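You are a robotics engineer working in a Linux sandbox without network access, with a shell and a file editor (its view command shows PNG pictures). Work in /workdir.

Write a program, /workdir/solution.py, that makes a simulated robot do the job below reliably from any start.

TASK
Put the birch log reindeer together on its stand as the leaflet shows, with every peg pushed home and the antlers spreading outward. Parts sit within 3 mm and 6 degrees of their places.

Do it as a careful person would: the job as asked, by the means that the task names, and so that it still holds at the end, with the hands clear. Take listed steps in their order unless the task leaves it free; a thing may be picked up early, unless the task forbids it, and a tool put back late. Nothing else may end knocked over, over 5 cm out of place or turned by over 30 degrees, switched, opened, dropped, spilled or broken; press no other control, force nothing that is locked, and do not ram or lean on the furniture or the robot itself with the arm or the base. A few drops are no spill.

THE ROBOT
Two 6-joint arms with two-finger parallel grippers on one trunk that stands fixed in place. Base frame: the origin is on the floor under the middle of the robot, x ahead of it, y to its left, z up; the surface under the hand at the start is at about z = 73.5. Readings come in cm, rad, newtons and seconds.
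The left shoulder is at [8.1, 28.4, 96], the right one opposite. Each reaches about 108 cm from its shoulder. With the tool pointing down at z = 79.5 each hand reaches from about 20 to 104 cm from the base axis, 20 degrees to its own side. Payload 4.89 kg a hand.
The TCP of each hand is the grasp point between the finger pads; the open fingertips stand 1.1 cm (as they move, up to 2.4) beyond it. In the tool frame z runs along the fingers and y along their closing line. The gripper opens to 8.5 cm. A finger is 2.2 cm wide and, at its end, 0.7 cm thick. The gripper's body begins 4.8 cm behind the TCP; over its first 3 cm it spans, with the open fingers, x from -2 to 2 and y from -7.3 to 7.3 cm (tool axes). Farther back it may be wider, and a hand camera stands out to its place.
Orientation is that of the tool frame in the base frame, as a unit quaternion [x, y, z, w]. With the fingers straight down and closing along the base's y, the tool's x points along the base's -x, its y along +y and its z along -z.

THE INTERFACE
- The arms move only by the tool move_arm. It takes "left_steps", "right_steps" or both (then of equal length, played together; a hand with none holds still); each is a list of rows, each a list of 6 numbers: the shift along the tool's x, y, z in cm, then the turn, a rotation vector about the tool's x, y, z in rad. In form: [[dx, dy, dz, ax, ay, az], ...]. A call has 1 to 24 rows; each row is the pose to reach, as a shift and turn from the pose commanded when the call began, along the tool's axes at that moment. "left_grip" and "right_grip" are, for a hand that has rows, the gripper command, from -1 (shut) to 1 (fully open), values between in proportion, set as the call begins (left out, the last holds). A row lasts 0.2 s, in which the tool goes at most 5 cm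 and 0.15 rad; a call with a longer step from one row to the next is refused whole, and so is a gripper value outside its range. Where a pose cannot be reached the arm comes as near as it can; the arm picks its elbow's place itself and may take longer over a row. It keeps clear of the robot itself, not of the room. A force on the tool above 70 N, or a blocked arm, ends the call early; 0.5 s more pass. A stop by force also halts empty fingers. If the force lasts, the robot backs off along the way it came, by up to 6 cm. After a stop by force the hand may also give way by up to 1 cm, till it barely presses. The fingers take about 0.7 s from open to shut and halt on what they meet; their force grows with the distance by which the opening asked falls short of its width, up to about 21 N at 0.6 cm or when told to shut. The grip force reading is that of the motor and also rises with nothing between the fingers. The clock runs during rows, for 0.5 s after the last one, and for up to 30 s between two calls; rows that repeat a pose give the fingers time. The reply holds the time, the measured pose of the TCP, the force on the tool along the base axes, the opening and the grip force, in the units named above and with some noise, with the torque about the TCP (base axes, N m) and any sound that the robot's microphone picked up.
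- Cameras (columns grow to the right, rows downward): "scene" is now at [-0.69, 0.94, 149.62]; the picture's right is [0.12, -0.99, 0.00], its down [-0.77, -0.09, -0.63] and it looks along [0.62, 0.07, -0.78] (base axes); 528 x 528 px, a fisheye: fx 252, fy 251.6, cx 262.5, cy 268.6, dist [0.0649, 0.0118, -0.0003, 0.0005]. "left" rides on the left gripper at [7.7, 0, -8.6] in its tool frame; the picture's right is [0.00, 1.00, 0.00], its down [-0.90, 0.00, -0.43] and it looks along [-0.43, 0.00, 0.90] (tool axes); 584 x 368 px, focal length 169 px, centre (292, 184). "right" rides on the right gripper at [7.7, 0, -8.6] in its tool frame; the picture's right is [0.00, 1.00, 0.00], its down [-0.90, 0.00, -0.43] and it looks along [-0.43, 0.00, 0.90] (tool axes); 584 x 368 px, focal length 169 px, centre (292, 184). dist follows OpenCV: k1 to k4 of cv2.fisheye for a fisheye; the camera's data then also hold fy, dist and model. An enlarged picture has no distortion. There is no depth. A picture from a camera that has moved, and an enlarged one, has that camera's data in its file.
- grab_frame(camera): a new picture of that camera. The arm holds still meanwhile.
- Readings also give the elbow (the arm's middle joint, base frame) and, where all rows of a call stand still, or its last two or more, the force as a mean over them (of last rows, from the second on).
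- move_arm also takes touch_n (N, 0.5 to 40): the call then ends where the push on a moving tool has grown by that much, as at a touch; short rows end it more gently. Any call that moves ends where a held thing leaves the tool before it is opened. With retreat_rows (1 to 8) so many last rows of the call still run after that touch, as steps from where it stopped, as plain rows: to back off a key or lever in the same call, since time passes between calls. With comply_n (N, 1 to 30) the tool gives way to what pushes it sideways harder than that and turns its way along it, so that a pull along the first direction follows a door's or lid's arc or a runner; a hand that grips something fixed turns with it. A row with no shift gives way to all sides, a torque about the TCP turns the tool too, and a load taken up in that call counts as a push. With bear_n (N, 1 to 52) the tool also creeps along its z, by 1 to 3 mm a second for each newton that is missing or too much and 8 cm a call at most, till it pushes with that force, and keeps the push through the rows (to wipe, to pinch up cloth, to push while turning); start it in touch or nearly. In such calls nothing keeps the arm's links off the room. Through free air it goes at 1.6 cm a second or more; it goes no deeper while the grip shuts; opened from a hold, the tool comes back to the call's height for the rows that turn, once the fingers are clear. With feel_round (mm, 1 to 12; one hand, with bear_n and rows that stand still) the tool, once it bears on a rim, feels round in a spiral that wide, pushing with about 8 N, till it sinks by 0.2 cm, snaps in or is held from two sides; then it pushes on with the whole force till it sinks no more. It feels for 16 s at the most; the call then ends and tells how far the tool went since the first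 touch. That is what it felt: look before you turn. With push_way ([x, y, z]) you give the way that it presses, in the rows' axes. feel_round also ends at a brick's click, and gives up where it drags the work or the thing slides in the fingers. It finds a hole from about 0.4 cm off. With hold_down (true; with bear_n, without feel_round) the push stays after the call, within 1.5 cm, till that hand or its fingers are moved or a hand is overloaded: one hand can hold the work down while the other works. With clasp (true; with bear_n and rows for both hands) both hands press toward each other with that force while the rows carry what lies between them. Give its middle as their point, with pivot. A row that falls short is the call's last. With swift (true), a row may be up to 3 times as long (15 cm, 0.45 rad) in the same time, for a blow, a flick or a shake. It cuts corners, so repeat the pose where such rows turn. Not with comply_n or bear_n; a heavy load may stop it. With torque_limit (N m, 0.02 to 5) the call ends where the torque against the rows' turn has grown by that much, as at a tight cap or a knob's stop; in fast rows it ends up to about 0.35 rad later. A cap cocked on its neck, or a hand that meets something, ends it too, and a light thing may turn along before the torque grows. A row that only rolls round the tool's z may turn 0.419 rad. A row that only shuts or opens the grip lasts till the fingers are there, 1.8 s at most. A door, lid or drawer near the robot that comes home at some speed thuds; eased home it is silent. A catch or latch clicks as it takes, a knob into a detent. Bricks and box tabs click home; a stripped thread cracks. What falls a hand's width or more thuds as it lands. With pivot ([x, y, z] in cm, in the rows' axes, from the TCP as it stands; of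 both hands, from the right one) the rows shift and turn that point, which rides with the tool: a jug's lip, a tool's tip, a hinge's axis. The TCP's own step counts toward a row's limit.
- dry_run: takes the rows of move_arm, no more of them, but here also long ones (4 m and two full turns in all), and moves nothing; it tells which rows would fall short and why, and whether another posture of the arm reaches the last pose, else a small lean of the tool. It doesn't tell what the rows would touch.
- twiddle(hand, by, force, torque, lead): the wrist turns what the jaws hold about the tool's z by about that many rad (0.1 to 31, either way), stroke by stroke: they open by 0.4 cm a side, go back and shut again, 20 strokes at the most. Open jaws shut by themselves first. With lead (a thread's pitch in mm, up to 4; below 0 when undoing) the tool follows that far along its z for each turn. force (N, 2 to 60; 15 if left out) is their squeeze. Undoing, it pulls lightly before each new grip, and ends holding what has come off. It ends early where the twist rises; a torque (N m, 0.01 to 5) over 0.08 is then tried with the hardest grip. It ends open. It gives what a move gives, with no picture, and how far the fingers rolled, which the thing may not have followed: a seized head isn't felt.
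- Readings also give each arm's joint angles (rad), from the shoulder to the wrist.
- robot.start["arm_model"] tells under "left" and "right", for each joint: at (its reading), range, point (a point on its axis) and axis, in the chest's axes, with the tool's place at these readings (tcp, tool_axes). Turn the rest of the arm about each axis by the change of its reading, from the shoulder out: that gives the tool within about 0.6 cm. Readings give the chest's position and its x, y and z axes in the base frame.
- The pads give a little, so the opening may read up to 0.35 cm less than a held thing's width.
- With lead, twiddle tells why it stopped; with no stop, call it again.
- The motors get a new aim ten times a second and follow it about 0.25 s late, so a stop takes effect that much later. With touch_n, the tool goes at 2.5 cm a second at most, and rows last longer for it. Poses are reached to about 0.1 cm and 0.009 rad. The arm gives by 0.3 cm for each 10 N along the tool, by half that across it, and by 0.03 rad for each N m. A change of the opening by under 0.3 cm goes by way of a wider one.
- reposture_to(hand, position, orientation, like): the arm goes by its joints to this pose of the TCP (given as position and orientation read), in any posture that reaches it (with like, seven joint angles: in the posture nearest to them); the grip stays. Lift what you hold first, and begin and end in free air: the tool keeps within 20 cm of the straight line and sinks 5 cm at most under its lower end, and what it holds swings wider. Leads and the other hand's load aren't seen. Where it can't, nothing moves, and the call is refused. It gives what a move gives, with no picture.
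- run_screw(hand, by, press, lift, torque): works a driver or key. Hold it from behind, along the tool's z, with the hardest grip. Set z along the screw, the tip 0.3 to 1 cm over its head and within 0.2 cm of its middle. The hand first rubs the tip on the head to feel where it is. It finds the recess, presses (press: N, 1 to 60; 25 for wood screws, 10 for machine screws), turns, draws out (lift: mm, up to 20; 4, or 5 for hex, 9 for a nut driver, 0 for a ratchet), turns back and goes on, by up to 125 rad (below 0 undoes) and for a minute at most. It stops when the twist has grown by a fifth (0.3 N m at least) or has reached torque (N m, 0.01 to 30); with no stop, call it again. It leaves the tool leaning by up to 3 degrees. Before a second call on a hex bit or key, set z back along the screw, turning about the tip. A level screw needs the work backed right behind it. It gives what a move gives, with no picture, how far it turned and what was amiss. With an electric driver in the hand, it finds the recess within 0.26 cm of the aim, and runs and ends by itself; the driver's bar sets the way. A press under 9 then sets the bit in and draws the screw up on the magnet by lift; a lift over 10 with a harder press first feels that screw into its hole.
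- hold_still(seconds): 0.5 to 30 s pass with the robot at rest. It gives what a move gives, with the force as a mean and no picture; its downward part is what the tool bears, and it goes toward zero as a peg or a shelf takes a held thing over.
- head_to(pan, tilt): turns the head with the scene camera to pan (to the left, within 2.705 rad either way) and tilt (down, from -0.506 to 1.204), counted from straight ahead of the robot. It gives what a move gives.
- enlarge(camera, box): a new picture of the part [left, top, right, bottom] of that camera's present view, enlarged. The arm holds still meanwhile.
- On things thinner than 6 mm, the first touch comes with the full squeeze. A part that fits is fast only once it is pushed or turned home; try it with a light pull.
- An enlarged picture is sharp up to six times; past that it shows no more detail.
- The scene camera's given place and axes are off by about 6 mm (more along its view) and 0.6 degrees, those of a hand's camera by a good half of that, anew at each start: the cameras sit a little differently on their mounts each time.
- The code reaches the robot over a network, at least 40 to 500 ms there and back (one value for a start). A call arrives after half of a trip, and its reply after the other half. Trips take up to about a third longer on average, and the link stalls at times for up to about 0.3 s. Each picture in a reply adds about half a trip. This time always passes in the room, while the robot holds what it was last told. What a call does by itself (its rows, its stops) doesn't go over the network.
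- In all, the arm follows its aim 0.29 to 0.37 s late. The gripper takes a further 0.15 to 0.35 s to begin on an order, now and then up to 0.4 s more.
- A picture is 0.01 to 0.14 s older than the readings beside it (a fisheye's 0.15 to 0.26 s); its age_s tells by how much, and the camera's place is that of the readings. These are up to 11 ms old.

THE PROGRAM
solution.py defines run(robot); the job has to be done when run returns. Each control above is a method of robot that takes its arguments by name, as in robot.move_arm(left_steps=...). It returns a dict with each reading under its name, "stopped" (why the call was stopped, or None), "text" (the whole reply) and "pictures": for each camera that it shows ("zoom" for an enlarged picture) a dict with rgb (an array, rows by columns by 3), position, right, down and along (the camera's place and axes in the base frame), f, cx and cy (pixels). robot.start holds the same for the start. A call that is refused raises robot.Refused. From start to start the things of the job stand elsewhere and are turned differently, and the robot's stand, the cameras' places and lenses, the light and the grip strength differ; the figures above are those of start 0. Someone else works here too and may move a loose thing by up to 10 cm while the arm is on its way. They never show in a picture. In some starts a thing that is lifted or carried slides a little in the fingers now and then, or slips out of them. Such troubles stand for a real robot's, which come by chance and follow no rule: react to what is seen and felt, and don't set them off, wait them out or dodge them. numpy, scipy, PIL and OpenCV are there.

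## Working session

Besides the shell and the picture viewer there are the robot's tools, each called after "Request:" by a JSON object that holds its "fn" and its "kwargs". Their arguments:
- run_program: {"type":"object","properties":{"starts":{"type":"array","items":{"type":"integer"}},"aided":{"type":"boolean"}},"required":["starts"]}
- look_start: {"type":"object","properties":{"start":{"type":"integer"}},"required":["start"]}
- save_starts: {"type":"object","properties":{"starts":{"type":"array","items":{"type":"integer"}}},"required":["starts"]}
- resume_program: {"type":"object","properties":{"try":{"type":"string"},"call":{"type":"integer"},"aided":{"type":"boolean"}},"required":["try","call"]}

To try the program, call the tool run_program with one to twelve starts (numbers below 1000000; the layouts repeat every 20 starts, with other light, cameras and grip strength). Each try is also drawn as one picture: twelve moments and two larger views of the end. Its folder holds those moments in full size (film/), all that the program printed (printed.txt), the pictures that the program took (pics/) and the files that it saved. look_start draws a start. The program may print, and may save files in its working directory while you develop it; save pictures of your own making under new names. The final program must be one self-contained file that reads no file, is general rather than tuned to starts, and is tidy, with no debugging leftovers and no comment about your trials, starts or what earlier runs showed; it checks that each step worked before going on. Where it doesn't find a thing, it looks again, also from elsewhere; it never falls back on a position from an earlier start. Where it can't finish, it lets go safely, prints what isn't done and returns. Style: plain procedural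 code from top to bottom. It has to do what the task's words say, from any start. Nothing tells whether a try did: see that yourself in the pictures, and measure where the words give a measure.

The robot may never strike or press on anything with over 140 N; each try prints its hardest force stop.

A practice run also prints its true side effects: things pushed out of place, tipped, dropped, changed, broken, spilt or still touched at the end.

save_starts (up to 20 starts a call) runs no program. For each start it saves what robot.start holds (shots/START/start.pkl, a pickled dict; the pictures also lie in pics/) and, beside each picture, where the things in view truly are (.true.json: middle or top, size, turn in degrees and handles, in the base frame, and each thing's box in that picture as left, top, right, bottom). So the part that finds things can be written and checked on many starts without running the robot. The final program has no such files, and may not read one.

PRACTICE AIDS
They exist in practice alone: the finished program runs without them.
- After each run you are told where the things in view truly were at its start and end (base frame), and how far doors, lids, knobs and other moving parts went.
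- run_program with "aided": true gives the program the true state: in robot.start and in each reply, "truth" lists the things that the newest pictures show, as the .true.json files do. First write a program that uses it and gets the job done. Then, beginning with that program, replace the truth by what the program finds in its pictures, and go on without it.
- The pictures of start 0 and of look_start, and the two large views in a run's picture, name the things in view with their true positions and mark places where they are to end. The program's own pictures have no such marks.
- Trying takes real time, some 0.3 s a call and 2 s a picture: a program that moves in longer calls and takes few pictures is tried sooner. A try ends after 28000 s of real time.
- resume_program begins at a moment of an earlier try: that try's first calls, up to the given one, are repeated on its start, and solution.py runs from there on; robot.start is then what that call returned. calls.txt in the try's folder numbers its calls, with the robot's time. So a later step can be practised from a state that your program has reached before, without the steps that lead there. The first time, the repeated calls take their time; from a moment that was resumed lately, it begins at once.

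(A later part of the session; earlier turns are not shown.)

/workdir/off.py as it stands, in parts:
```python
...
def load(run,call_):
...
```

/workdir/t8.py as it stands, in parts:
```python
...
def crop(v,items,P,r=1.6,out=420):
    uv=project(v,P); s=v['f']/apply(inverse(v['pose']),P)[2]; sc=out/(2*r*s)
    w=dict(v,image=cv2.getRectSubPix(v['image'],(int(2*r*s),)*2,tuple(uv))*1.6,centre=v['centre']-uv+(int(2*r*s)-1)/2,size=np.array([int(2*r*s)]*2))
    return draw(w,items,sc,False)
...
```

```bash
cd /workdir; ./lg 024_start32 "FORCED DROP" | grep -v "watch\|park\|close_in\|withdraw\|recover" | cut -d' ' -f4- | cut -c1-130 | sed -n '1,48p'; python - <<'E'
import pickle
for r in ('024_start32','024_start39','024_start42','024_start35'):
    D=pickle.load(open(f'/workdir/runs/{r}/dbg.pkl','rb'))
    v=[v for v in D['views'] if v['cam']=='scene' and v['truth']][-1]
    print(r,len(D['views']),[ (t['name'],t['centre'],t['yaw'],t['tilt']) for v in D['views'][-40:] for t in (v['truth'] or []) if t['tilt']>5 and 'nose' not in t['name'] and 'leaf' not in t['name']][-4:])
E
```

```text
#97 FORCED DROP leg 1 4 8
#99 !! carry_to the leg 1 has left the fingers
#101 seek_with leg 1 scene
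#103 rec none leg 1 26 [52.35 5.73 75.23]
#104 rec none leg 1 27 [42.47 -14.46 75.23]
#105 fit28 leg [28] 0.06 [48.68 7.55 75.19 -26.76 -122.33 -124.24] d [-0.5 -6.09 -0.05 0. 0. 0.]
#106 rec none leg 1 29 [41.66 4.53 75.23]
#106 seek_with body scene
#108 fit29 body [31] 0.84 [30.61 25.62 74.39 0. 0. -104.1] d [0.61 0.57 -2.15 0. 0. 0.]
#108 seek_with neck scene
#110 fit30 neck [33] 0.71 [42.55 -23.63 75.39 -0. -0. 100.97] d [0.53 -0.13 -1.25 0. 0. 0.]
#110 seek_with head scene
#112 fit31 head [35] 0.86 [31.68 11.88 74.39 0. 0. 110.16] d [0.69 0.37 -1.7 0. 0. 0.]
#112 inspect
#112 mount leg 1
#112 look_down_on right leg 1
#116 fit32 leg [36] 0.20 [49.06 -1.05 76.39 0.42 -1.88 -89.95] d [0.37 -0.02 -0. -0.93 -1.47 0.04]
#116 fit33 leg [36] 0.20 [49.06 -1.05 76.39 0.38 -1.91 -89.97] d [0.37 -0.02 -0. -0.98 -1.46 0.02]
#116 look_down_on right leg 1
#120 fit34 leg [37] 0.07 [54.61 -22.18 75.99 -0.31 -0.49 -90.01] d [0.07 0.33 0. -0.51 -0.12 -0.05]
#120 fit35 leg [37] 0.07 [54.62 -22.18 75.99 -0.29 -0.52 -90.01] d [0.07 0.33 0. -0.52 -0.15 -0.05]
#122 seek_with leg 1 scene
#124 rec none leg 1 39 [52.35 5.73 75.23]
#125 rec none leg 1 40 [42.47 -14.46 75.23]
#126 rec none leg 1 41 [41.66 4.53 75.23]
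#127 fit36 leg [42] 0.21 [53.86 -21.73 75.19 80.52 61.29 79.64] d [-3.26 -2.92 -0.05 0. 0. 0.]
#128 fit37 leg [43] 0.07 [47.41 22.78 75.18 33.58 123.93 125.85] d [-2.95 0.04 -0.05 0. 0. 0.]
#128 look_down_on left
#130 seek_with leg 1 left
#133 rec none leg 1 45 [52.82 5.76 75.23]
#134 rec none leg 1 46 [42.28 -14.18 75.23]
#135 fit38 leg [47] 0.17 [42.55 37.1 75.19 80.19 61.67 80.09] d [-3.6 2.81 -0.04 0. 0. 0.]
#135 look_down_on left
#137 seek_with leg 1 left
#140 fit39 leg [49] 0.06 [48.04 1.84 75.18 35.16 -96.73 -83.35] d [2.25 -5.1 -0.05 0. 0. 0.]
#141 rec none leg 1 50 [43.86 -15.74 75.23]
#142 rec none leg 1 51 [51.68 -16.52 75.23]
#144 look_down_on right
#146 seek_with leg 1 right
#149 rec none leg 1 53 [52.42 5.7 75.23]
#150 rec none leg 1 54 [42.67 -14.63 75.23]
#151 fit40 leg [55] 0.22 [24.15 -4.57 74.3 87.99 -11.48 12.06] d [-2.88 1.87 -0.93 0. 0. 0.]
#151 look_down_on right
#153 seek_with leg 1 right
#156 rec none leg 1 57 [43.08 -15.02 75.23]
#157 rec none leg 1 58 [52.45 4.91 75.23]
#158 fit41 leg [59] 0.04 [52.67 12.72 75.18 -10.39 -118.43 -115.76] d [2.97 -0.01 -0.05 0. 0. 0.]
#160 look_down_on left
024_start32 613 [('birch leg', [49.9, -4.2, 77.2], -168.0, 90), ('birch leg', [49.9, -4.2, 77.2], -168.0, 90), ('birch leg', [49.9, -4.2, 77.2], -168.0, 90), ('birch leg', [49.9, -4.2, 77.2], -168.0, 90)]
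024_start39 173 [('birch leg', [57.2, -5.2, 75.2], 180.0, 90), ('birch leg', [57.2, -5.2, 75.2], 180.0, 90), ('birch leg', [57.2, -5.2, 75.2], 180.0, 90), ('birch leg', [57.2, -5.2, 75.2], 180.0, 90)]
024_start42 434 []
024_start35 492 [('birch leg', [44.3, -0.4, 79.8], -100.0, 12), ('birch log body', [54.0, 0.0, 76.5], -75.0, 117), ('birch leg', [44.3, -0.4, 79.8], -100.0, 12), ('birch log body', [54.0, 0.0, 76.5], -75.0, 117)]
```

```bash
cd /workdir; python - <<'E'
from PIL import Image
import glob
ims=[]
for r in ('024_start32','024_start39','024_start42','024_start35'):
    f=sorted(glob.glob(f'runs/{r}/film/*')); print(f[-3:]); 
    im=Image.open(f'runs/{r}/film.png'); print(im.size)
    ims.append(im)
W,H=ims[0].size
out=Image.new('RGB',(W,H))
for i,im in enumerate(ims):
    c=im.crop((0,int(H*0.56),W,H)); c=c.resize((W//2,c.size[1]//2)) if 0 else c.crop((W//2,0,W,c.size[1]))
    out.paste(c,((i%2)*W//2,(i//2)*c.size[1]))
out.save('pics/b.png')
E
```

```text
['runs/024_start32/film/09_1342s.png', 'runs/024_start32/film/10_1741s.png', 'runs/024_start32/film/11_2039s.png']
(1280, 1000)
['runs/024_start39/film/09_518s.png', 'runs/024_start39/film/10_752s.png', 'runs/024_start39/film/11_942s.png']
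(1280, 1000)
['runs/024_start42/film/09_1547s.png', 'runs/024_start42/film/10_1923s.png', 'runs/024_start42/film/11_2272s.png']
(1280, 1000)
['runs/024_start35/film/09_1450s.png', 'runs/024_start35/film/10_1788s.png', 'runs/024_start35/film/11_2114s.png']
(1280, 1000)
```

View /workdir/pics/b.png

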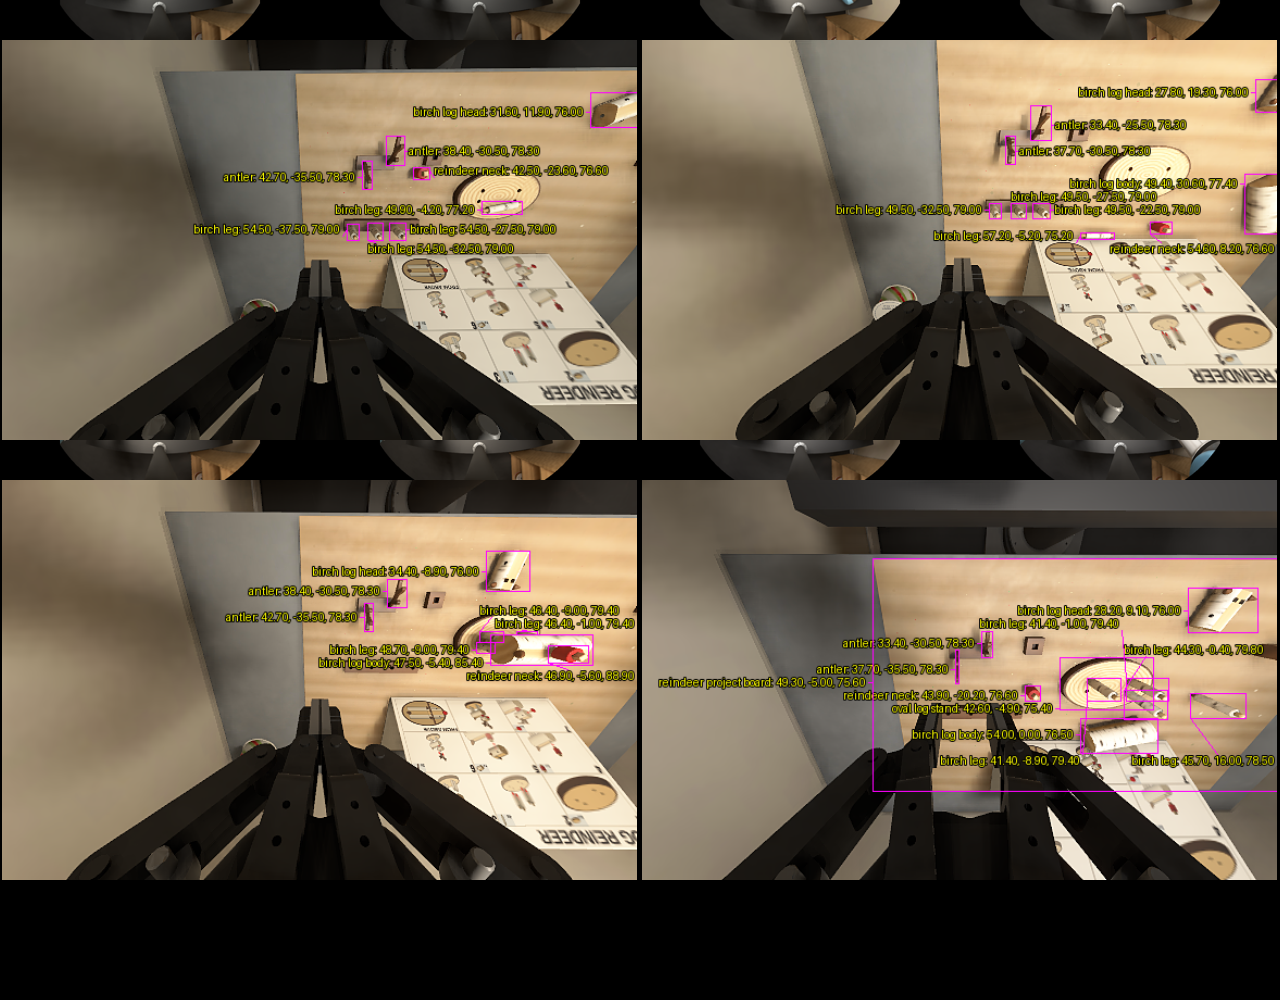

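```bash
cd /workdir; cat t20.py; ./lg 024_start39 "FORCED DROP" | grep -v "watch\|park\|close_in\|withdraw\|recover" | cut -d' ' -f4- | cut -c1-200 | sed -n '1,22p'; ./lg 024_start35 "FORCED DROP" | grep -v "watch\|park\|close_in\|withdraw\|recover" | cut -d' ' -f4- | cut -c1-130 | sed -n '1,40p'
```

```text
src=open('/workdir/t19.py').read().split("    notes=[")[0]
exec(src+"""
    for hand in HANDS:
        g,w,c=grasps_on(job,name,T); others=things(job,name); S=T@g
        print(name,hand,len(g),sorted(set(w)))
        for i in np.argsort(c+awkwardness(hand,S))[:14]:
            print('  ',w[i],tp(S[i]),round(room(job,[(gripper_shape(job,w[i]),S[i])],others),2),free_opening(job,S[i],w[i],(1.1,.7,.35),others,.1),round(room_between([(gripper_shape(job, w[i] + 0.5), S[i])], [(sort.form, T)]),2),in_reach(job,hand,S[i],others))
        break
""")
#255 FORCED DROP body 20 22
#262 fit78 body [64, 65] 0.26 [42.79 -4.77 85.65 2.6 6.48 -90.42] d [-0.35 -0.08 0.35 -1.45 -5.81 0.34]
#262 fit79 body [64, 65] 0.71 [42.64 -4.83 83.43 -1.45 2.09 -90.11] d [0.06 0.12 2.23 0.23 5.36 -0.41]
#262 fit80 stand [64, 65] 0.75 [42.6 -5.01 76.38 -1.99 1.4 -90.81] d [0.05 0.04 0. -0.74 1.41 -0.62]
#263 !! push_home the body has left the fingers
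#269 seek_with body scene
#271 fit81 body [67] 0.61 [49.5 -5.93 80.19 83.38 -111.16 -52.37] d [-2.15 -2.64 3.66 0. 0. 0.]
#272 fit82 body [68] 0.18 [22.74 6.96 75.84 47.39 -46.04 -81.27] d [-2.86 5.2 -0.69 0. 0. 0.]
#273 fit83 body [69] 0.23 [15.67 -23.69 75.31 -52.62 52.18 -78.79] d [-4.87 -0.56 -1.22 0. 0. 0.]
#274 fit84 body [70] 0.26 [20.39 13.89 76.2 -51.11 50.72 -79.55] d [-7.54 -2.64 -0.33 0. 0. 0.]
#274 seek_with neck scene
#276 fit85 neck [72] 0.73 [43.97 -20.17 75.38 -0. 0. -34.15] d [0.55 -0.19 -1.25 0. 0. 0.]
#276 seek_with head scene
#278 fit86 head [74] 0.80 [28.28 9.14 74.38 -0. -0. 166.3] d [-1.39 0.33 -1.7 0. 0. 0.]
#278 inspect
#285 fit87 leg [75, 76] 0.25 [41.36 -8.99 76.43 0.75 -1.14 -90.9] d [-0.03 0. -0.01 0.11 -3.35 -0.07]
#285 fit88 leg [75, 76] 0.65 [41.36 -8.99 76.44 3.28 -4.68 -91.51] d [-0.03 -0.01 -0.01 -0.58 -7.2 -0.73]
#285 sits leg 4 True [0.01 -0.03 -0.01 7.2 -0.45 -0.79] plan [0.01 -0.03 -0.01 7.2 -0.45 -0.79]
#292 fit89 leg [77, 78] 0.65 [41.42 -1. 76.37 0.96 -0.07 -89.68] d [-0.08 -0.01 -0.03 0.94 -2.81 1.13]
#292 fit90 leg [77, 78] 0.64 [41.43 -1. 76.36 0.97 -0.07 -89.68] d [-0.08 -0.01 -0.03 0.95 -2.82 1.13]
#292 sits leg 3 True [0.01 -0.08 -0.03 2.8 0.94 1.14] plan [0.01 -0.08 -0.03 2.8 0.94 1.14]
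#299 fit91 leg [79, 80] 0.34 [43.69 -9.02 75.92 -4.1 2.61 -91.29] d [-0.01 0.01 -0.44 -0.57 2.11 -0.51]
#299 fit92 leg [79, 80] 0.33 [43.69 -9.02 75.91 -4.19 2.32 -91.2] d [-0. 0. -0.46 -0.8 1.98 -0.42]
#299 sits leg 2 False [0.01 -0.03 0.02 2.57 0.63 2.36] plan [0.01 -0.03 0.02 2.57 0.63 2.36]
#306 fit93 leg [81, 82] 0.49 [43.77 -1.01 76.29 -7. 1.64 -91.07] d [-0.03 0.01 -0.02 -3.01 3.35 -0.31]
#306 fit94 leg [81, 82] 0.50 [43.77 -1.01 76.28 -7. 1.62 -91.06] d [-0.03 0.01 -0.02 -3.02 3.34 -0.3]
#306 sits leg 1 True [-0.01 -0.03 -0.02 -3.31 -3.04 -0.4] plan [-0.01 -0.03 -0.02 -3.31 -3.04 -0.4]
#306 mount leg 2
#308 look_down_on right leg 2
#312 fit95 leg [83] 0.26 [43.78 -9. 76.38 -1.42 0.44 -88.47] d [0.11 0.03 -0. -0.93 1.59 -0.01]
#312 fit96 leg [83] 0.23 [43.9 -8.9 76.38 -2.71 -1.69 -88.57] d [0.23 0.13 -0. -3.11 1.03 -0.14]
#312 seek_with leg 2 right
#314 fit97 leg [85] 0.24 [47.55 0.59 75.17 -18.3 -120.74 -119.97] d [-2.88 -5.32 -0.05 0. 0. 0.]
#315 fit98 leg [86] 0.17 [57.32 -10.93 75.17 20.84 -98.37 -98.34] d [4.18 0.59 -0.05 0. 0. 0.]
#315 look_down_on right leg 2
#318 fit99 leg [87] 0.63 [43.69 -9. 76.36 0.02 0.3 -90.84] d [-0. 0.02 0. 0.56 -1.97 -0.03]
#318 fit100 leg [87] 0.63 [43.69 -9. 76.36 0.01 0.27 -90.86] d [-0. 0.02 0. 0.54 -1.99 -0.04]
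#319 fit101 body [88] 0.17 [49.7 -6.36 80.19 86.71 -107.53 -50.57] d [0.21 -0.43 0. 0. 0. 4.02]
#319 fit102 body [88] 0.20 [50.14 -6.23 80.19 90.16 -103.52 -48.59] d [0.64 -0.29 -0. 0. -0. 8.36]
#319 plan leg 2 None
```

```bash
cd /workdir && wc -l src/*.py && cat build.sh && cat src/10_geometry.py src/20_parts.py
```

```text
  213 src/10_geometry.py
  193 src/20_parts.py
  186 src/30_vision.py
  312 src/40_arms.py
  295 src/50_looking.py
  412 src/60_handling.py
  114 src/70_run.py
 1725 total
#!/bin/bash
cd /workdir
if [ "$1" = final ]; then cat src/*.py > solution.py; else cat src/*.py debug_tail.py $1 > solution.py; fi
python -m py_compile solution.py && wc -l solution.py
"""Puts the birch log reindeer together on its stand: legs, body, neck, head, antlers, nose.

The head camera finds the things on the board. The hand cameras are calibrated on the stand's holes and then
place each part by fitting its outline to their pictures. One hand carries a part while the other watches from
the side, so that peg and hole are lined up by sight before the peg is pushed home.

Lengths are in cm, angles in degrees unless said otherwise, and poses are 4 x 4 matrices.
"""
from itertools import islice, product
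from types import SimpleNamespace

import cv2
import numpy as np
from scipy.ndimage import maximum_filter, median_filter
from scipy.optimize import least_squares
from scipy.spatial import ConvexHull
from scipy.spatial.transform import Rotation, Slerp

# ---------------------------------------------------------------- poses

UP = np.array([0.0, 0.0, 1.0])


def shift(x=0.0, y=0.0, z=0.0):
    pose = np.eye(4)
    pose[:3, 3] = x, y, z
    return pose


def turn(x=0.0, y=0.0, z=0.0):
    """The pose that turns by a rotation vector."""
    pose = np.eye(4)
    pose[:3, :3] = cv2.Rodrigues(np.radians([x, y, z]))[0]
    return pose


def inverse(pose):
    back = np.eye(4)
    back[:3, :3] = pose[:3, :3].T
    back[:3, 3] = -pose[:3, :3].T @ pose[:3, 3]
    return back


def apply(pose, points):
    return np.asarray(points, float) @ pose[:3, :3].T + pose[:3, 3]


def as_row(pose):
    """A pose as its shift and its rotation vector in rad."""
    return np.r_[pose[:3, 3], Rotation.from_matrix(pose[:3, :3]).as_rotvec()]


def from_row(row):
    return shift(*row[:3]) @ turn(*np.degrees(row[3:]))


def placed_at(pose, point):
    moved = pose.copy()
    moved[:3, 3] = point
    return moved


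def nudged(pose, change):
    """A pose shifted and turned about its own origin by a row, along the axes of the frame it is given in."""
    return placed_at(from_row(change) @ pose, pose[:3, 3] + change[:3])


def change_between(start, end):
    """The row by which one pose has to be nudged to become another."""
    return np.r_[end[:3, 3] - start[:3, 3], as_row(end @ inverse(start))[3:]]


def apart(a, b):
    """How far poses differ: (cm, degrees)."""
    cosine = ((a[..., :3, :3] * b[..., :3, :3]).sum(axis=(-2, -1)) - 1) / 2
    return np.linalg.norm(a[..., :3, 3] - b[..., :3, 3], axis=-1), np.degrees(np.arccos(np.clip(cosine, -1, 1)))


def unit(vectors):
    return vectors / np.maximum(np.linalg.norm(vectors, axis=-1, keepdims=True), 1e-9)


def angle_between(a, b):
    return np.degrees(np.arccos(np.clip(unit(a) @ unit(b), -1, 1)))


def righting(way, to):
    """The least turn that brings one direction to another."""
    axis = np.cross(way, to)
    return turn(*angle_between(way, to) * (unit(axis) if np.linalg.norm(axis) > 1e-6 else np.array([1.0, 0.0, 0.0])))


# ---------------------------------------------------------------- shapes: convex solids and drawn lines


def box(x, y, z):
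    return np.array(list(product(x, y, z)), float)


def ring(radius, z=0.0, sides=32):
    angles = (np.arange(sides) + 0.5) * 2 * np.pi / sides
    return np.c_[radius * np.cos(angles), radius * np.sin(angles), np.full(sides, z)]


def oblong(half_x, half_y, z=0.0):
    return np.array([[-half_x, -half_y, z], [half_x, -half_y, z], [half_x, half_y, z], [-half_x, half_y, z]])


def turned_wood(*profile, sides=32):
    """A round piece from its radii and heights."""
    return np.vstack([ring(radius, z, sides) for radius, z in profile])


def solid(points):
    """A convex solid as its face planes and a ball around it."""
    middle = (points.min(axis=0) + points.max(axis=0)) / 2
    return {"planes": np.unique(np.round(ConvexHull(points).equations, 4), axis=0), "middle": middle,
            "radius": np.linalg.norm(points - middle, axis=1).max()}


def height_over(piece, points):
    """How far points lie outside a solid at least; below 0 inside it."""
    return (points @ piece["planes"][:, :3].T + piece["planes"][:, 3]).max(axis=1)


def hull_edges(points):
    """The edges of a convex piece: their ends and the normals of the two faces that meet there."""
    hull = ConvexHull(points)
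    normals = hull.equations[:, :3]
    return [(*points[np.delete(hull.simplices[i], k)], normals[i], normals[j])
            for i, neighbours in enumerate(hull.neighbors) for k, j in enumerate(neighbours)
            if j > i and normals[i] @ normals[j] < 0.99999]


def edge_samples(edges, spacing):
    """Rows of place, direction, the two face normals and length, spread along edges."""
    samples = []
    for a, b, first, second in edges:
        length = np.linalg.norm(b - a)
        count = max(1, round(length / spacing))
        places = a + np.outer((np.arange(count) + 0.5) / count, b - a)
        samples.append(np.c_[places, np.tile(np.r_[(b - a) / length, first, second, length / count], (count, 1))])
    return np.vstack(samples)


def shape(pieces, lines=(), spacing=0.12):
    """A thing made of convex pieces, with lines (points, face normal) drawn on them, as points along its edges."""
    solids = [solid(points) for points in pieces]
    drawn = [(a, b, normal, normal) for points, normal in lines
             for a, b in (zip(points, np.roll(points, -1, axis=0)) if len(points) > 2 else [points])]
    samples = edge_samples([edge for points in pieces for edge in hull_edges(points)] + drawn, spacing)
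    points, first, second = samples[:, 0:3], samples[:, 6:9], samples[:, 9:12]
    probes = points[np.unique(np.round(points / (3 * spacing)), axis=0, return_index=True)[1]]
    bend = (first * second).sum(axis=1)

    def filled(offset):
        return np.any([height_over(piece, points + offset) < 0 for piece in solids], axis=0)

    flush = np.any([filled(0.04 * unit(beyond - bend[:, None] * face) - 0.015 * face)
                    for face, beyond in ((first, second), (second, first))], axis=0)
    keep = ~(flush & (np.abs(bend) < 0.9) & ~filled(0.03 * first) & ~filled(0.03 * second))
    corners = np.vstack(pieces)
    return {"points": points[keep], "along": samples[keep, 3:6], "first": first[keep], "second": second[keep],
            "sharp": ((bend < 0.75) | (bend > 0.999999))[keep], "length": samples[keep, 12], "solids": solids,
            "probes": np.vstack([probes, corners]), "corners": corners, **solid(corners)}


def hidden(points, eye, form):
    """Which points lie behind a shape, as seen from the eye; all in the shape's frame."""
    behind = np.zeros(len(points), bool)
    rays = eye - points
    ways = unit(rays)
    for piece in form["solids"]:
        near = np.flatnonzero(np.linalg.norm(np.cross(ways, piece["middle"] - eye), axis=1) < piece["radius"])
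        if len(near) and height_over(piece, eye[None])[0] > 0:
            height = points[near] @ piece["planes"][:, :3].T + piece["planes"][:, 3] + 0.015
            slope = rays[near] @ piece["planes"][:, :3].T
            slope[np.abs(slope) < 1e-9] = 1e-9
            enters = np.where(slope < 0, -height / slope, 0.0).max(axis=1).clip(min=0.0)
            leaves = np.where(slope > 0, -height / slope, 1.0).min(axis=1).clip(max=1.0)
            behind[near] |= leaves > enters
    return behind


def covered(points, eye, bodies):
    """Which points lie behind one of the bodies (shape, pose), as seen from the eye."""
    behind = np.zeros(len(points), bool)
    ways = unit(points - eye)
    for form, pose in bodies:
        near = np.linalg.norm(np.cross(ways, apply(pose, form["middle"]) - eye), axis=1) < form["radius"]
        if near.any():
            back = inverse(pose)
            behind[near] |= hidden(apply(back, points[near]), apply(back, eye), form)
    return behind


def room_for_points(points, form, most):
    """The gap between points and a shape, in the shape's frame; no more than most is told."""
    for piece in form["solids"]:
        near = points[np.linalg.norm(points - piece["middle"], axis=1) < piece["radius"] + max(most, 0)]
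        if len(near):
            most = min(most, height_over(piece, near).min())
    return most


def room_between(movers, bodies, most=2.0):
    """The least gap between two lists of bodies (shape, pose); no more than most is told."""
    for (form, pose), (other, its_pose) in product(movers, bodies):
        relative = inverse(its_pose) @ pose
        if height_over(other, apply(relative, [form["middle"]]))[0] < form["radius"] + most:
            most = room_for_points(apply(relative, form["probes"]), other, most)
            most = room_for_points(apply(inverse(relative), other["probes"]), form, most)
    return most


# ---------------------------------------------------------------- the kit
# The board's frame lies on its top under the stand, with x toward the reindeer's tail. A part's frame lies on
# the face that meets its host, and every part goes in along its own -z.

DOWN = turn(y=180)
TABLE_HEIGHT, BOARD_THICKNESS, STAND_HEIGHT = 73.5, 0.9, 2.0
BOARD_EDGES = np.array([[-44, 44], [-22, 35.5]])
LEG_HOLES = np.array([[-4, 1.15, 0], [4, 1.15, 0], [-4, -1.15, 0], [4, -1.15, 0]], float)


def square_peg(half_x, half_y, foot, tip, chamfer=0.13):
    shoulder = tip - chamfer * np.sign(tip - foot)
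    return np.vstack([oblong(half_x, half_y, foot), oblong(half_x, half_y, shoulder),
                      oblong(half_x - chamfer, half_y - chamfer, tip)])


def planed_log(half_length, radius, axis, top):
    """A round log along x that is planed flat below and above."""
    angles = np.linspace(np.arcsin(-axis / radius), np.arcsin((top - axis) / radius), 17)
    return np.array([[x, side * radius * np.cos(angle), axis + radius * np.sin(angle)]
                     for x in (-half_length, half_length) for side in (-1, 1) for angle in angles])


def strip(half_length, half_width, z):
    """The borders of the bare wood along a log's flat."""
    return [(box((-half_length, half_length), [y], [z]), UP if z else -UP) for y in (-half_width, half_width)]


def over_board(points):
    """Which points, in the board's frame, lie over it."""
    return np.all((points[..., :2] > BOARD_EDGES[:, 0]) & (points[..., :2] < BOARD_EDGES[:, 1]), axis=-1)


def board_shape():
    slab = box(*BOARD_EDGES, (-BOARD_THICKNESS, 0))
    leg_rack, antler_rack = box((16.1, 33.9), (5.6, 8.4), (0, 1.6)), box((24, 32), (-8.4, -5.6), (0, 1.4))
    neck_holder, nose_block = box((14.45, 17.7), (-9.6, -6.4), (0, 1.5)), box((-31, -28.6), (-8.2, -5.8), (0, 3.4))
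    return shape([slab, leg_rack, antler_rack, neck_holder, nose_block], spacing=0.3)


def leaflet_shape():
    """The leaning card with its prop, from the middle of its lower front edge."""
    return shape([np.vstack([box((-21, 21), (0, 19.3), [0]), box((-21, 21), (14, 15), [26.5])])], spacing=0.3)


def stand_shape():
    disc = turned_wood((1, -STAND_HEIGHT), (1, 0), sides=48) * [8.92, 5.59, 1]
    bark = ring(1, sides=48) * [8.5, 5.32, 1]
    return shape([disc], [(bark, UP)] + [(ring(0.41) + hole, UP) for hole in LEG_HOLES])


def leg_shape():
    twig = turned_wood((0.7, 0), (0.77, 0.03), (0.8, 0.1), (0.8, 5.9), (0.77, 5.97), (0.7, 6), sides=24)
    pegs = turned_wood((0.23, -1.1), (0.395, -0.92), (0.395, 6.92), (0.23, 7.1), sides=24)
    return shape([twig, pegs], [(ring(0.41, 0), -UP), (ring(0.41, 6), UP)])


def body_shape():
    tail = apply(shift(5.82, 0, 4.54) @ turn(y=33), turned_wood((0.4, -0.4), (0.67, 0), (0.66, 0.66), (0.05, 2.05), sides=16))
    holes = [(oblong(0.47, 0.47, 4.4) + [-4.3, 0, 0], UP)] + [(ring(0.43) + hole, -UP) for hole in LEG_HOLES]
    return shape([planed_log(6.25, 2.7, 1.9, 4.4), tail], holes + strip(6.25, 0.82, 4.4))


def neck_shape():
    barrel = turned_wood((0.92, 0), (1.075, 0.07), (1.14, 0.22), (1.14, 2.18), (1.075, 2.33), (0.92, 2.4))
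    return shape([barrel, square_peg(0.455, 0.455, 0, -1.0), square_peg(0.455, 0.455, 2.4, 3.4)], spacing=0.08)


def head_shape():
    ear = turned_wood((0.18, 0), (0.49, 0.54), (0.1, 1.42), sides=16)
    ears = [apply(shift(2.5, side * 1.65, 2.39) @ turn(x=-60 * side), ear) for side in (-1, 1)]
    holes = [(oblong(0.31, 0.37, 3.3) + [1.61, side * 0.62, 0], UP) for side in (-1, 1)]
    holes += [(oblong(0.48, 0.48) + [0.5, 0, 0], -UP),
              (apply(shift(-3.1, 0, 1.46) @ turn(y=90), ring(0.32)), np.array([-1.0, 0.0, 0.0]))]
    return shape([planed_log(3.1, 2.0, 1.65, 3.3)] + ears, holes + strip(3.1, 0.91, 3.3) + strip(3.1, 0.91, 0))


def antler_shape():
    """Flat in y, spreading toward x."""

    def tine(*ends):
        return np.array([[x + a, y, z + b] for x, z in ends for a, b, _ in ring(0.4, sides=12) for y in (-0.295, 0.295)])

    fork, crown = (0.375, 1.56), (1.89, 3.31)
    stem = np.vstack([oblong(0.4, 0.295), tine(fork)])
    return shape([square_peg(0.35, 0.275, 0, -0.95, 0.02), stem, tine(fork, crown), tine((0.65, 2.11), (0.51, 4.46)),
                  tine(crown, (2.605, 5.96)), tine(crown, (3.98, 4.09))], spacing=0.08)


def nose_shape():
    ball = turned_wood(*[(0.885 * np.cos(a), 0.88 + 0.885 * np.sin(a)) for a in np.linspace(-1.5, 1.5, 13)], sides=24)
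    peg = turned_wood((0.3, 0.3), (0.3, -1.305), (0.185, -1.46), sides=24)
    return shape([ball, peg], [(ring(0.31, 0.06), -UP)], spacing=0.08)


def spins(count):
    return np.array([turn(z=360 * step / count) for step in range(count)])


def with_flips(turns, length):
    return np.vstack([turns, shift(z=length) @ DOWN @ turns])


def poses_on_floor(form, middle, alike, downs):
    """The poses of a shape over a floor with each of some directions downward, leaving out those that look alike."""
    poses, known = [], np.zeros((0, 3))
    for down in downs:
        if np.all(known @ down < np.cos(np.radians(14))):
            known = np.vstack([known, alike[:, :3, :3] @ down])
            poses.append(shift(z=((form["corners"] - middle) @ down).max()) @ righting(down, -UP) @ shift(*-middle))
    return poses


def resting_poses(form, middle, alike):
    """The poses in which a shape with this centre of mass stays put for sure, may come to rest, and may lean."""
    planes = form["planes"][np.argsort(form["planes"][:, 2])]
    heights = -(planes[:, :3] @ middle + planes[:, 3])

    def stands_on(down, height, footing):
        return height_over(form, middle + apply(righting(UP, down), ring(footing, height, 8))).max() < 0.003

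    firm, low = [], []
    for down, height in zip(planes[:, :3], heights):
        if stands_on(down, height, 0.0 if height < heights.min() + 0.05 else 0.8):
            firm.append(down)
        if height < heights.min() + 1.2 and stands_on(down, height, 0.0):
            low.append(down)
    rests = poses_on_floor(form, middle, alike, low + firm)
    tilted = [-(turn(x=tilt) @ spin @ rest)[2, :3] for tilt in (15, 30) for rest in rests for spin in spins(12)]
    leanings = poses_on_floor(form, middle, alike, low + firm + tilted)[len(rests):]
    return poses_on_floor(form, middle, alike, firm), rests, leanings


def kind(form, tint, middle, alike, peg=0.0, grips=()):
    """A sort of thing.

    alike are the turns that leave it looking the same, and peg is how deep it goes into its host. A grip is a
    tool pose on the part, the part's width there, how far the fingertips reach past it, and a cost. The tool
    may also be pitched about its closing line, turned half round and set off to the side.
    """
    middle = np.array(middle, float)
    variants = [(turn(y=pitch) @ swap @ shift(x=aside), 1.2 * abs(aside) ** 3)
                for pitch, swap, aside in product(range(-180, 180, 15), spins(2), (0, -0.6, 0.6, -0.95, 0.95))]
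    grasps = [(pose @ variant, width, depth, cost + extra) for pose, width, depth, cost in grips for variant, extra in variants]
    firm_rests, rests, leanings = resting_poses(form, middle, alike)
    return SimpleNamespace(form=form, tint=tint, middle=middle, alike=alike, peg=peg, firm_rests=firm_rests, rests=rests,
                           leanings=leanings, grasps=[np.array(column) for column in zip(*grasps)])


def log_grips(radius, axis, top, places, rolls):
    """Grips across a planed log: on its round sides, rolled by these angles, and on its two flats."""
    return [(shift(x, 0, axis) @ turn(x=roll) @ DOWN, 2 * radius, 1.1, abs(x - places[0]) + abs(roll) / 15)
            for x in places for roll in rolls] + [(shift(x, 0, top / 2) @ turn(x=90) @ DOWN, top, 1.1, 2.0) for x in places]


def kit():
    """The sorts of things on the board."""
    half_round = spins(24)[:12]
    leg_grips = [(spin @ shift(z=z) @ DOWN, 1.6, 1.3, 0.0) for spin in half_round for z in (4.9, 1.1)]
    body_grips = log_grips(2.7, 1.9, 4.4, (0, -1.5, 1.5, -4), (0, -18, 18, -36, 36, -54, 54))
    neck_grips = [(spin @ shift(z=z) @ DOWN, 2.3, 0.85, abs(z - 1.2)) for spin in half_round for z in (1.2, 0.8, 1.6)]
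    head_grips = log_grips(2.0, 1.65, 3.3, (0.2, -1.2), (0, -20, 20, -40, 40, -58, 58))
    head_grips += [(shift(z=1.65) @ turn(z=90) @ DOWN, 6.2, 1.3, 10.0)]
    antler_grips = [(shift(1.1, 0, 2.9) @ DOWN, 0.6, 1.3, 0.0)]
    antler_grips += [(shift(x, 0, z) @ turn(y=slant) @ turn(z=90) @ DOWN, width, 0.8, cost) for x, z, slant, width, cost in
                     ((2.26, 3.99, -3.4, 4.25, 2.0), (0, 0.3, 0, 0.8, 6.0), (2.5, 5.6, 15, 0.8, 6.0), (3.7, 3.99, 69.5, 0.8, 6.0))]
    nose_grips = [(spin @ shift(z=0.88) @ DOWN, 1.8, 0.9, 0.0) for spin in half_round]
    return {
        "board": kind(board_shape(), "dark", (0, 0, 0), spins(1)),
        "leaflet": kind(leaflet_shape(), "bark", (0, 9, 8), spins(1)),
        "stand": kind(stand_shape(), "dark", (0, 0, -1), spins(2)),
        "leg": kind(leg_shape(), "bark", (0, 0, 3), with_flips(spins(24), 6), 1.1, leg_grips),
        "body": kind(body_shape(), "bark", (0, 0, 2.1), spins(1), 1.1, body_grips),
        "neck": kind(neck_shape(), "red", (0, 0, 1.2), with_flips(spins(4), 2.4), 1.12, neck_grips),
        "head": kind(head_shape(), "bark", (0, 0, 1.65), spins(1), 1.12, head_grips),
        "antler": kind(antler_shape(), "dark", (1.3, 0, 2.7), spins(1), 0.95, antler_grips),
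        "nose": kind(nose_shape(), "red", (0, 0, 0.6), spins(24), 1.46, nose_grips),
    }


def leaflet_steps():
    """The parts in the leaflet's order: (name, sort, host, seat on the host, seat in the board's holders)."""
    steps = [(f"leg {i + 1}", "leg", "stand", shift(*hole), shift(17.5 + 5 * i, 7, 1.6)) for i, hole in enumerate(LEG_HOLES)]
    return steps + [
        ("body", "body", "stand", shift(z=6.0), None),
        ("neck", "neck", "body", shift(-4.3, 0, 4.28), None),
        ("head", "head", "neck", shift(-0.5, 0, 2.28), None),
        ("first antler", "antler", "head", shift(1.61, 0.62, 3.3) @ turn(z=90), shift(30.5, -7, 1.4) @ turn(z=90)),
        ("second antler", "antler", "head", shift(1.61, -0.62, 3.3) @ turn(z=-90), shift(25.5, -7, 1.4) @ turn(z=-90)),
        ("nose", "nose", "head", shift(-3.1, 0, 1.46) @ turn(y=-90), shift(-31.08, -7, 2.38) @ turn(y=-90)),
    ]
```

```bash
cd /workdir && cat src/30_vision.py
```

```text
# ---------------------------------------------------------------- outlines in pictures
# A view holds a camera's pose, focal length, centre and size, the bodies that stand in its sight, and its image.
# The poses fitted in a view are given in the frame of its carrier: the base, or the tool that holds the part.


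def project(view, points):
    """Pixel places (column, row) of points in a view."""
    local = apply(inverse(view["pose"]), points)
    return local[..., :2] / np.maximum(local[..., 2:], 0.1) * view["f"] + view["centre"]


def in_frame(view, places, border=4):
    return np.all((places > border) & (places < view["size"] - 1 - border), axis=-1)


def read_pixels(image, places):
    places = np.asarray(places, np.float32)
    return cv2.remap(image, places[..., 0], places[..., 1], cv2.INTER_LINEAR, borderMode=cv2.BORDER_REPLICATE)


def outline(form, pose, view):
    """The visible edge points of a shape in its own frame, the way across each edge and the length it stands for."""
    eye = apply(inverse(pose), view["pose"][:3, 3])
    sight = unit(eye - form["points"])
    first, second = (sight * form["first"]).sum(axis=1), (sight * form["second"]).sum(axis=1)
    keep = np.flatnonzero(np.where(form["sharp"], np.maximum(first, second) > 0.05, first * second < 0))
    keep = keep[in_frame(view, project(view, apply(pose, form["points"][keep])))]
    keep = keep[~hidden(form["points"][keep], eye, form)]
    keep = keep[~covered(apply(pose, form["points"][keep]), view["pose"][:3, 3], view["hiders"])]
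    across = np.cross(form["along"][keep], sight[keep])
    length = form["length"][keep] * np.linalg.norm(across, axis=1)
    rounded = np.cross(np.cross(sight[keep], form["first"][keep] + form["second"][keep]), sight[keep])
    return form["points"][keep], unit(np.where(form["sharp"][keep, None], across, rounded)), length


def share_in_sight(form, pose, view):
    """How much of a shape's outline is not hidden by other bodies."""
    return outline(form, pose, view)[2].sum() / (outline(form, pose, dict(view, hiders=[]))[2].sum() + 1e-6)


def edge_normals(view, points, across):
    """Pixel places of edge points, the unit normals of the edges there, and pixels per cm along these."""
    places = project(view, points)
    tangents = np.cross(unit(points - view["pose"][:3, 3]), across)
    normals = unit(project(view, points + 0.01 * tangents) - places)[:, ::-1] * [1, -1]
    scale = ((project(view, points + 0.01 * across) - places) * normals).sum(axis=1) / 0.01
    return places, normals * np.sign(scale)[:, None], np.abs(scale)


def edge_strength(change):
    """How strong an edge is from the relative change of colour over it; hue counts more than shade."""
    shade = change.mean(axis=-1)
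    return np.hypot(shade, 2.5 * np.linalg.norm(change - shade[..., None], axis=-1))


def clearness(strength):
    return strength ** 2 / (strength ** 2 + 0.05 ** 2)


def edges_near(view, places, normals, reach):
    """Edges in the picture along the normals: their distances in pixels and how clear they are (0 to 1)."""
    steps = np.arange(-reach - 2, reach + 3, dtype=float)
    profiles = read_pixels(view["image"], places[:, None] + steps[None, :, None] * normals[:, None])
    strength = edge_strength((profiles[:, 2:] - profiles[:, :-2]) / 2 / (cv2.blur(profiles, (7, 1))[:, 1:-1] + 12))
    before, here, after = strength[:, :-2], strength[:, 1:-1], strength[:, 2:]
    peak = (here >= before) & (here > after)
    distance = steps[2:-2] + np.where(peak, 0.5 * (after - before) / np.maximum(2 * here - before - after, 1e-6), 0)
    return distance, np.where(peak, clearness(here), 0.0)


def edge_equations(form, pose, view, slack):
    """For each visible edge point: the way to its edge, a weight, the edge's support, its length and the Jacobian."""
    carrier = view["carrier"]
    points, across, length = outline(form, carrier @ pose, view)
    if len(points) < 3:
        return np.zeros((0, 10))
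    points, across = apply(pose, points), across @ pose[:3, :3].T
    places, normals, scale = edge_normals(view, apply(carrier, points), across @ carrier[:3, :3].T)
    width = np.maximum(slack * scale, 1.0)[:, None]
    distance, clear = edges_near(view, places, normals, int(min(2.5 * np.median(width), 60)) + 1)
    support = clear * np.exp(-0.5 * (distance / width) ** 2)
    offset = (support ** 2 * distance).sum(axis=1) / ((support ** 2).sum(axis=1) + 1e-12) / scale
    best = support.max(axis=1)
    weight = best * length / 0.3 * (scale / width[:, 0]) ** 2
    return np.c_[offset, weight, best, length, across, np.cross(points - pose[:3, 3], across)]


def fit(form, guess, views, spread, slack=0.3):
    """The pose near a guess at which a shape's outline lies on the views' edges, and how well it does (0 to 1).

    spread is how far the guess may be off: three shifts and three turns. slack is how far from the outline
    edges are looked for at first.
    """
    firmness = np.diag(1 / np.maximum(np.r_[spread[:3], np.radians(spread[3:])], 1e-5) ** 2)
    pose = guess
    while True:
        for _ in range(3):
            terms = np.vstack([edge_equations(form, pose, view, slack) for view in views])
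            if len(terms) < 12:
                return guess, 0.0
            (offset, weight, support, length), jacobian = terms[:, :4].T, terms[:, 4:]
            normal = jacobian.T @ (weight[:, None] * jacobian) + firmness
            pull = jacobian.T @ (weight * offset) - firmness @ change_between(guess, pose)
            pose = nudged(pose, np.linalg.solve(normal, pull))
        if slack <= 0.031:
            return pose, support @ length / length.sum()
        slack = max(0.03, slack * 0.6)


def weakest_side(form, pose, view):
    """How well a shape's outline lies on edges in the direction where it does so least (0 to 1)."""
    terms = edge_equations(form, pose, view, 0.03)
    normals = unit(terms[:, 4:7] @ view["pose"][:3, :2])
    weights = (normals @ ring(1, sides=24)[:12, :2].T) ** 8 * terms[:, 3:4]
    return (terms[:, 2] @ weights / (weights.sum(axis=0) + 1e-9)).min()


def best_fit(form, guesses, views, spread, slack=0.3, enough=1.0):
    """The best of the fits from several guesses, or the first that is good enough."""
    best = (None, -1.0)
    for guess in guesses:
        best = max(best, fit(form, guess, views, spread, slack), key=lambda found: found[1])
        if best[1] >= enough:
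            break
    return best


def edge_maps(view, point, cell):
    """A view coarsened to about two pixels a cell, with maps of how clear an edge is for eight normals."""
    depth = apply(inverse(view["pose"]), point)[2]
    scale = min(1.0, 2.5 / cell * depth / view["f"])
    image = cv2.resize(view["image"], None, fx=scale, fy=scale, interpolation=cv2.INTER_AREA)
    level = cv2.blur(image, (5, 5)) + 12
    along_x, along_y = (cv2.Sobel(image, -1, *order, scale=1 / 8) / level for order in ((1, 0), (0, 1)))
    strength = np.array([edge_strength(along_x * np.cos(a) + along_y * np.sin(a)) for a in np.arange(8) * np.pi / 8])
    strongest = strength.max(axis=0) + 1e-6
    maps = clearness(strongest) * (strength / strongest) ** 6
    maps = np.array([cv2.GaussianBlur(cv2.dilate(each, np.ones((3, 3))), (0, 0), 0.8) for each in maps])
    return dict(view, f=view["f"] * scale, centre=(view["centre"] + 0.5) * scale - 0.5,
                size=np.array(image.shape[1::-1])), maps


def slide_outlines(form, poses, view, reach, cell, count):
    """Slides each pose about on its level to where its outline meets the most edges; gives the best few."""
    coarse, maps = edge_maps(view, poses[0][:3, 3], cell)
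    span = np.arange(-reach, reach + cell / 2, cell)
    offsets = box(span, span, [0])
    ranked = []
    for pose in poses:
        points, across, length = outline(form, pose, dict(coarse, hiders=[]))
        if len(points) < 12:
            continue
        sample = np.searchsorted(np.cumsum(length), (np.arange(100) + 0.5) / 100 * length.sum())
        points = apply(pose, points[sample])
        normals = edge_normals(coarse, points, across[sample] @ pose[:3, :3].T)[1]
        layers = np.round(np.arctan2(normals[:, 1], normals[:, 0]) / (np.pi / 8)).astype(int) % 8
        places = project(coarse, offsets[:, None] + points)
        columns, rows = np.moveaxis(np.clip(np.round(places), 0, coarse["size"] - 1).astype(int), -1, 0)
        scores = (maps[layers, rows, columns] * in_frame(coarse, places, 0)).mean(axis=1)
        ranked.append((scores.max(), shift(*offsets[scores.argmax()]) @ pose))
    return [pose for _, pose in sorted(ranked, key=lambda entry: -entry[0])[:count]]


def tinted_spots(view, board, tint, size):
    """Places on and around the board where the picture differs from the ground by a tint, the likeliest first."""
    cell = 0.4
    xs, ys = np.arange(-54, 54, cell), np.arange(*BOARD_EDGES[1] + [0.6, -0.6], cell)
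    zones = np.tile(np.digitize(xs, BOARD_EDGES[0])[:, None], len(ys))
    grid = apply(board, box(xs, ys, [0.05]))
    places = project(view, grid)
    known = (covered(grid, view["pose"][:3, 3], view["hiders"]) | ~in_frame(view, places)).reshape(zones.shape)
    known[np.abs(np.abs(xs) - BOARD_EDGES[0, 1]) < 0.6] = True
    colours = np.log(read_pixels(view["image"], places.reshape(*zones.shape, 2)) + 8)
    for zone in np.unique(zones[~known]):
        colours[zones == zone] -= np.median(colours[(zones == zone) & ~known], axis=0)
    colours[known] = 0
    red, green, blue = np.moveaxis(colours - median_filter(colours, (91, 1, 1), mode="constant"), -1, 0)
    bark_on_board = np.min([(blue - red) / 0.25, (0.9 - blue + red) / 0.2, (blue + 0.1) / 0.3], axis=0)
    likeness = {"bark": np.where(zones == 1, bark_on_board, (red - 0.25) / 0.5), "red": (red - green - 0.15) / 0.4,
                "dark": np.where(zones == 1, -(red + 0.35), red - blue - 0.2) / 0.4}[tint]
    likeness = likeness.clip(0, 1) * np.where(zones == 1, 1.0, 0.6) * ~maximum_filter(known, 3)
    likeness = cv2.GaussianBlur(likeness, (0, 0), size / cell / 3)
    peaks = np.flatnonzero((likeness == maximum_filter(likeness, int(2 * size / cell))) & (likeness > 0.04))
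    return grid[peaks[np.argsort(-likeness.ravel()[peaks])]]
```

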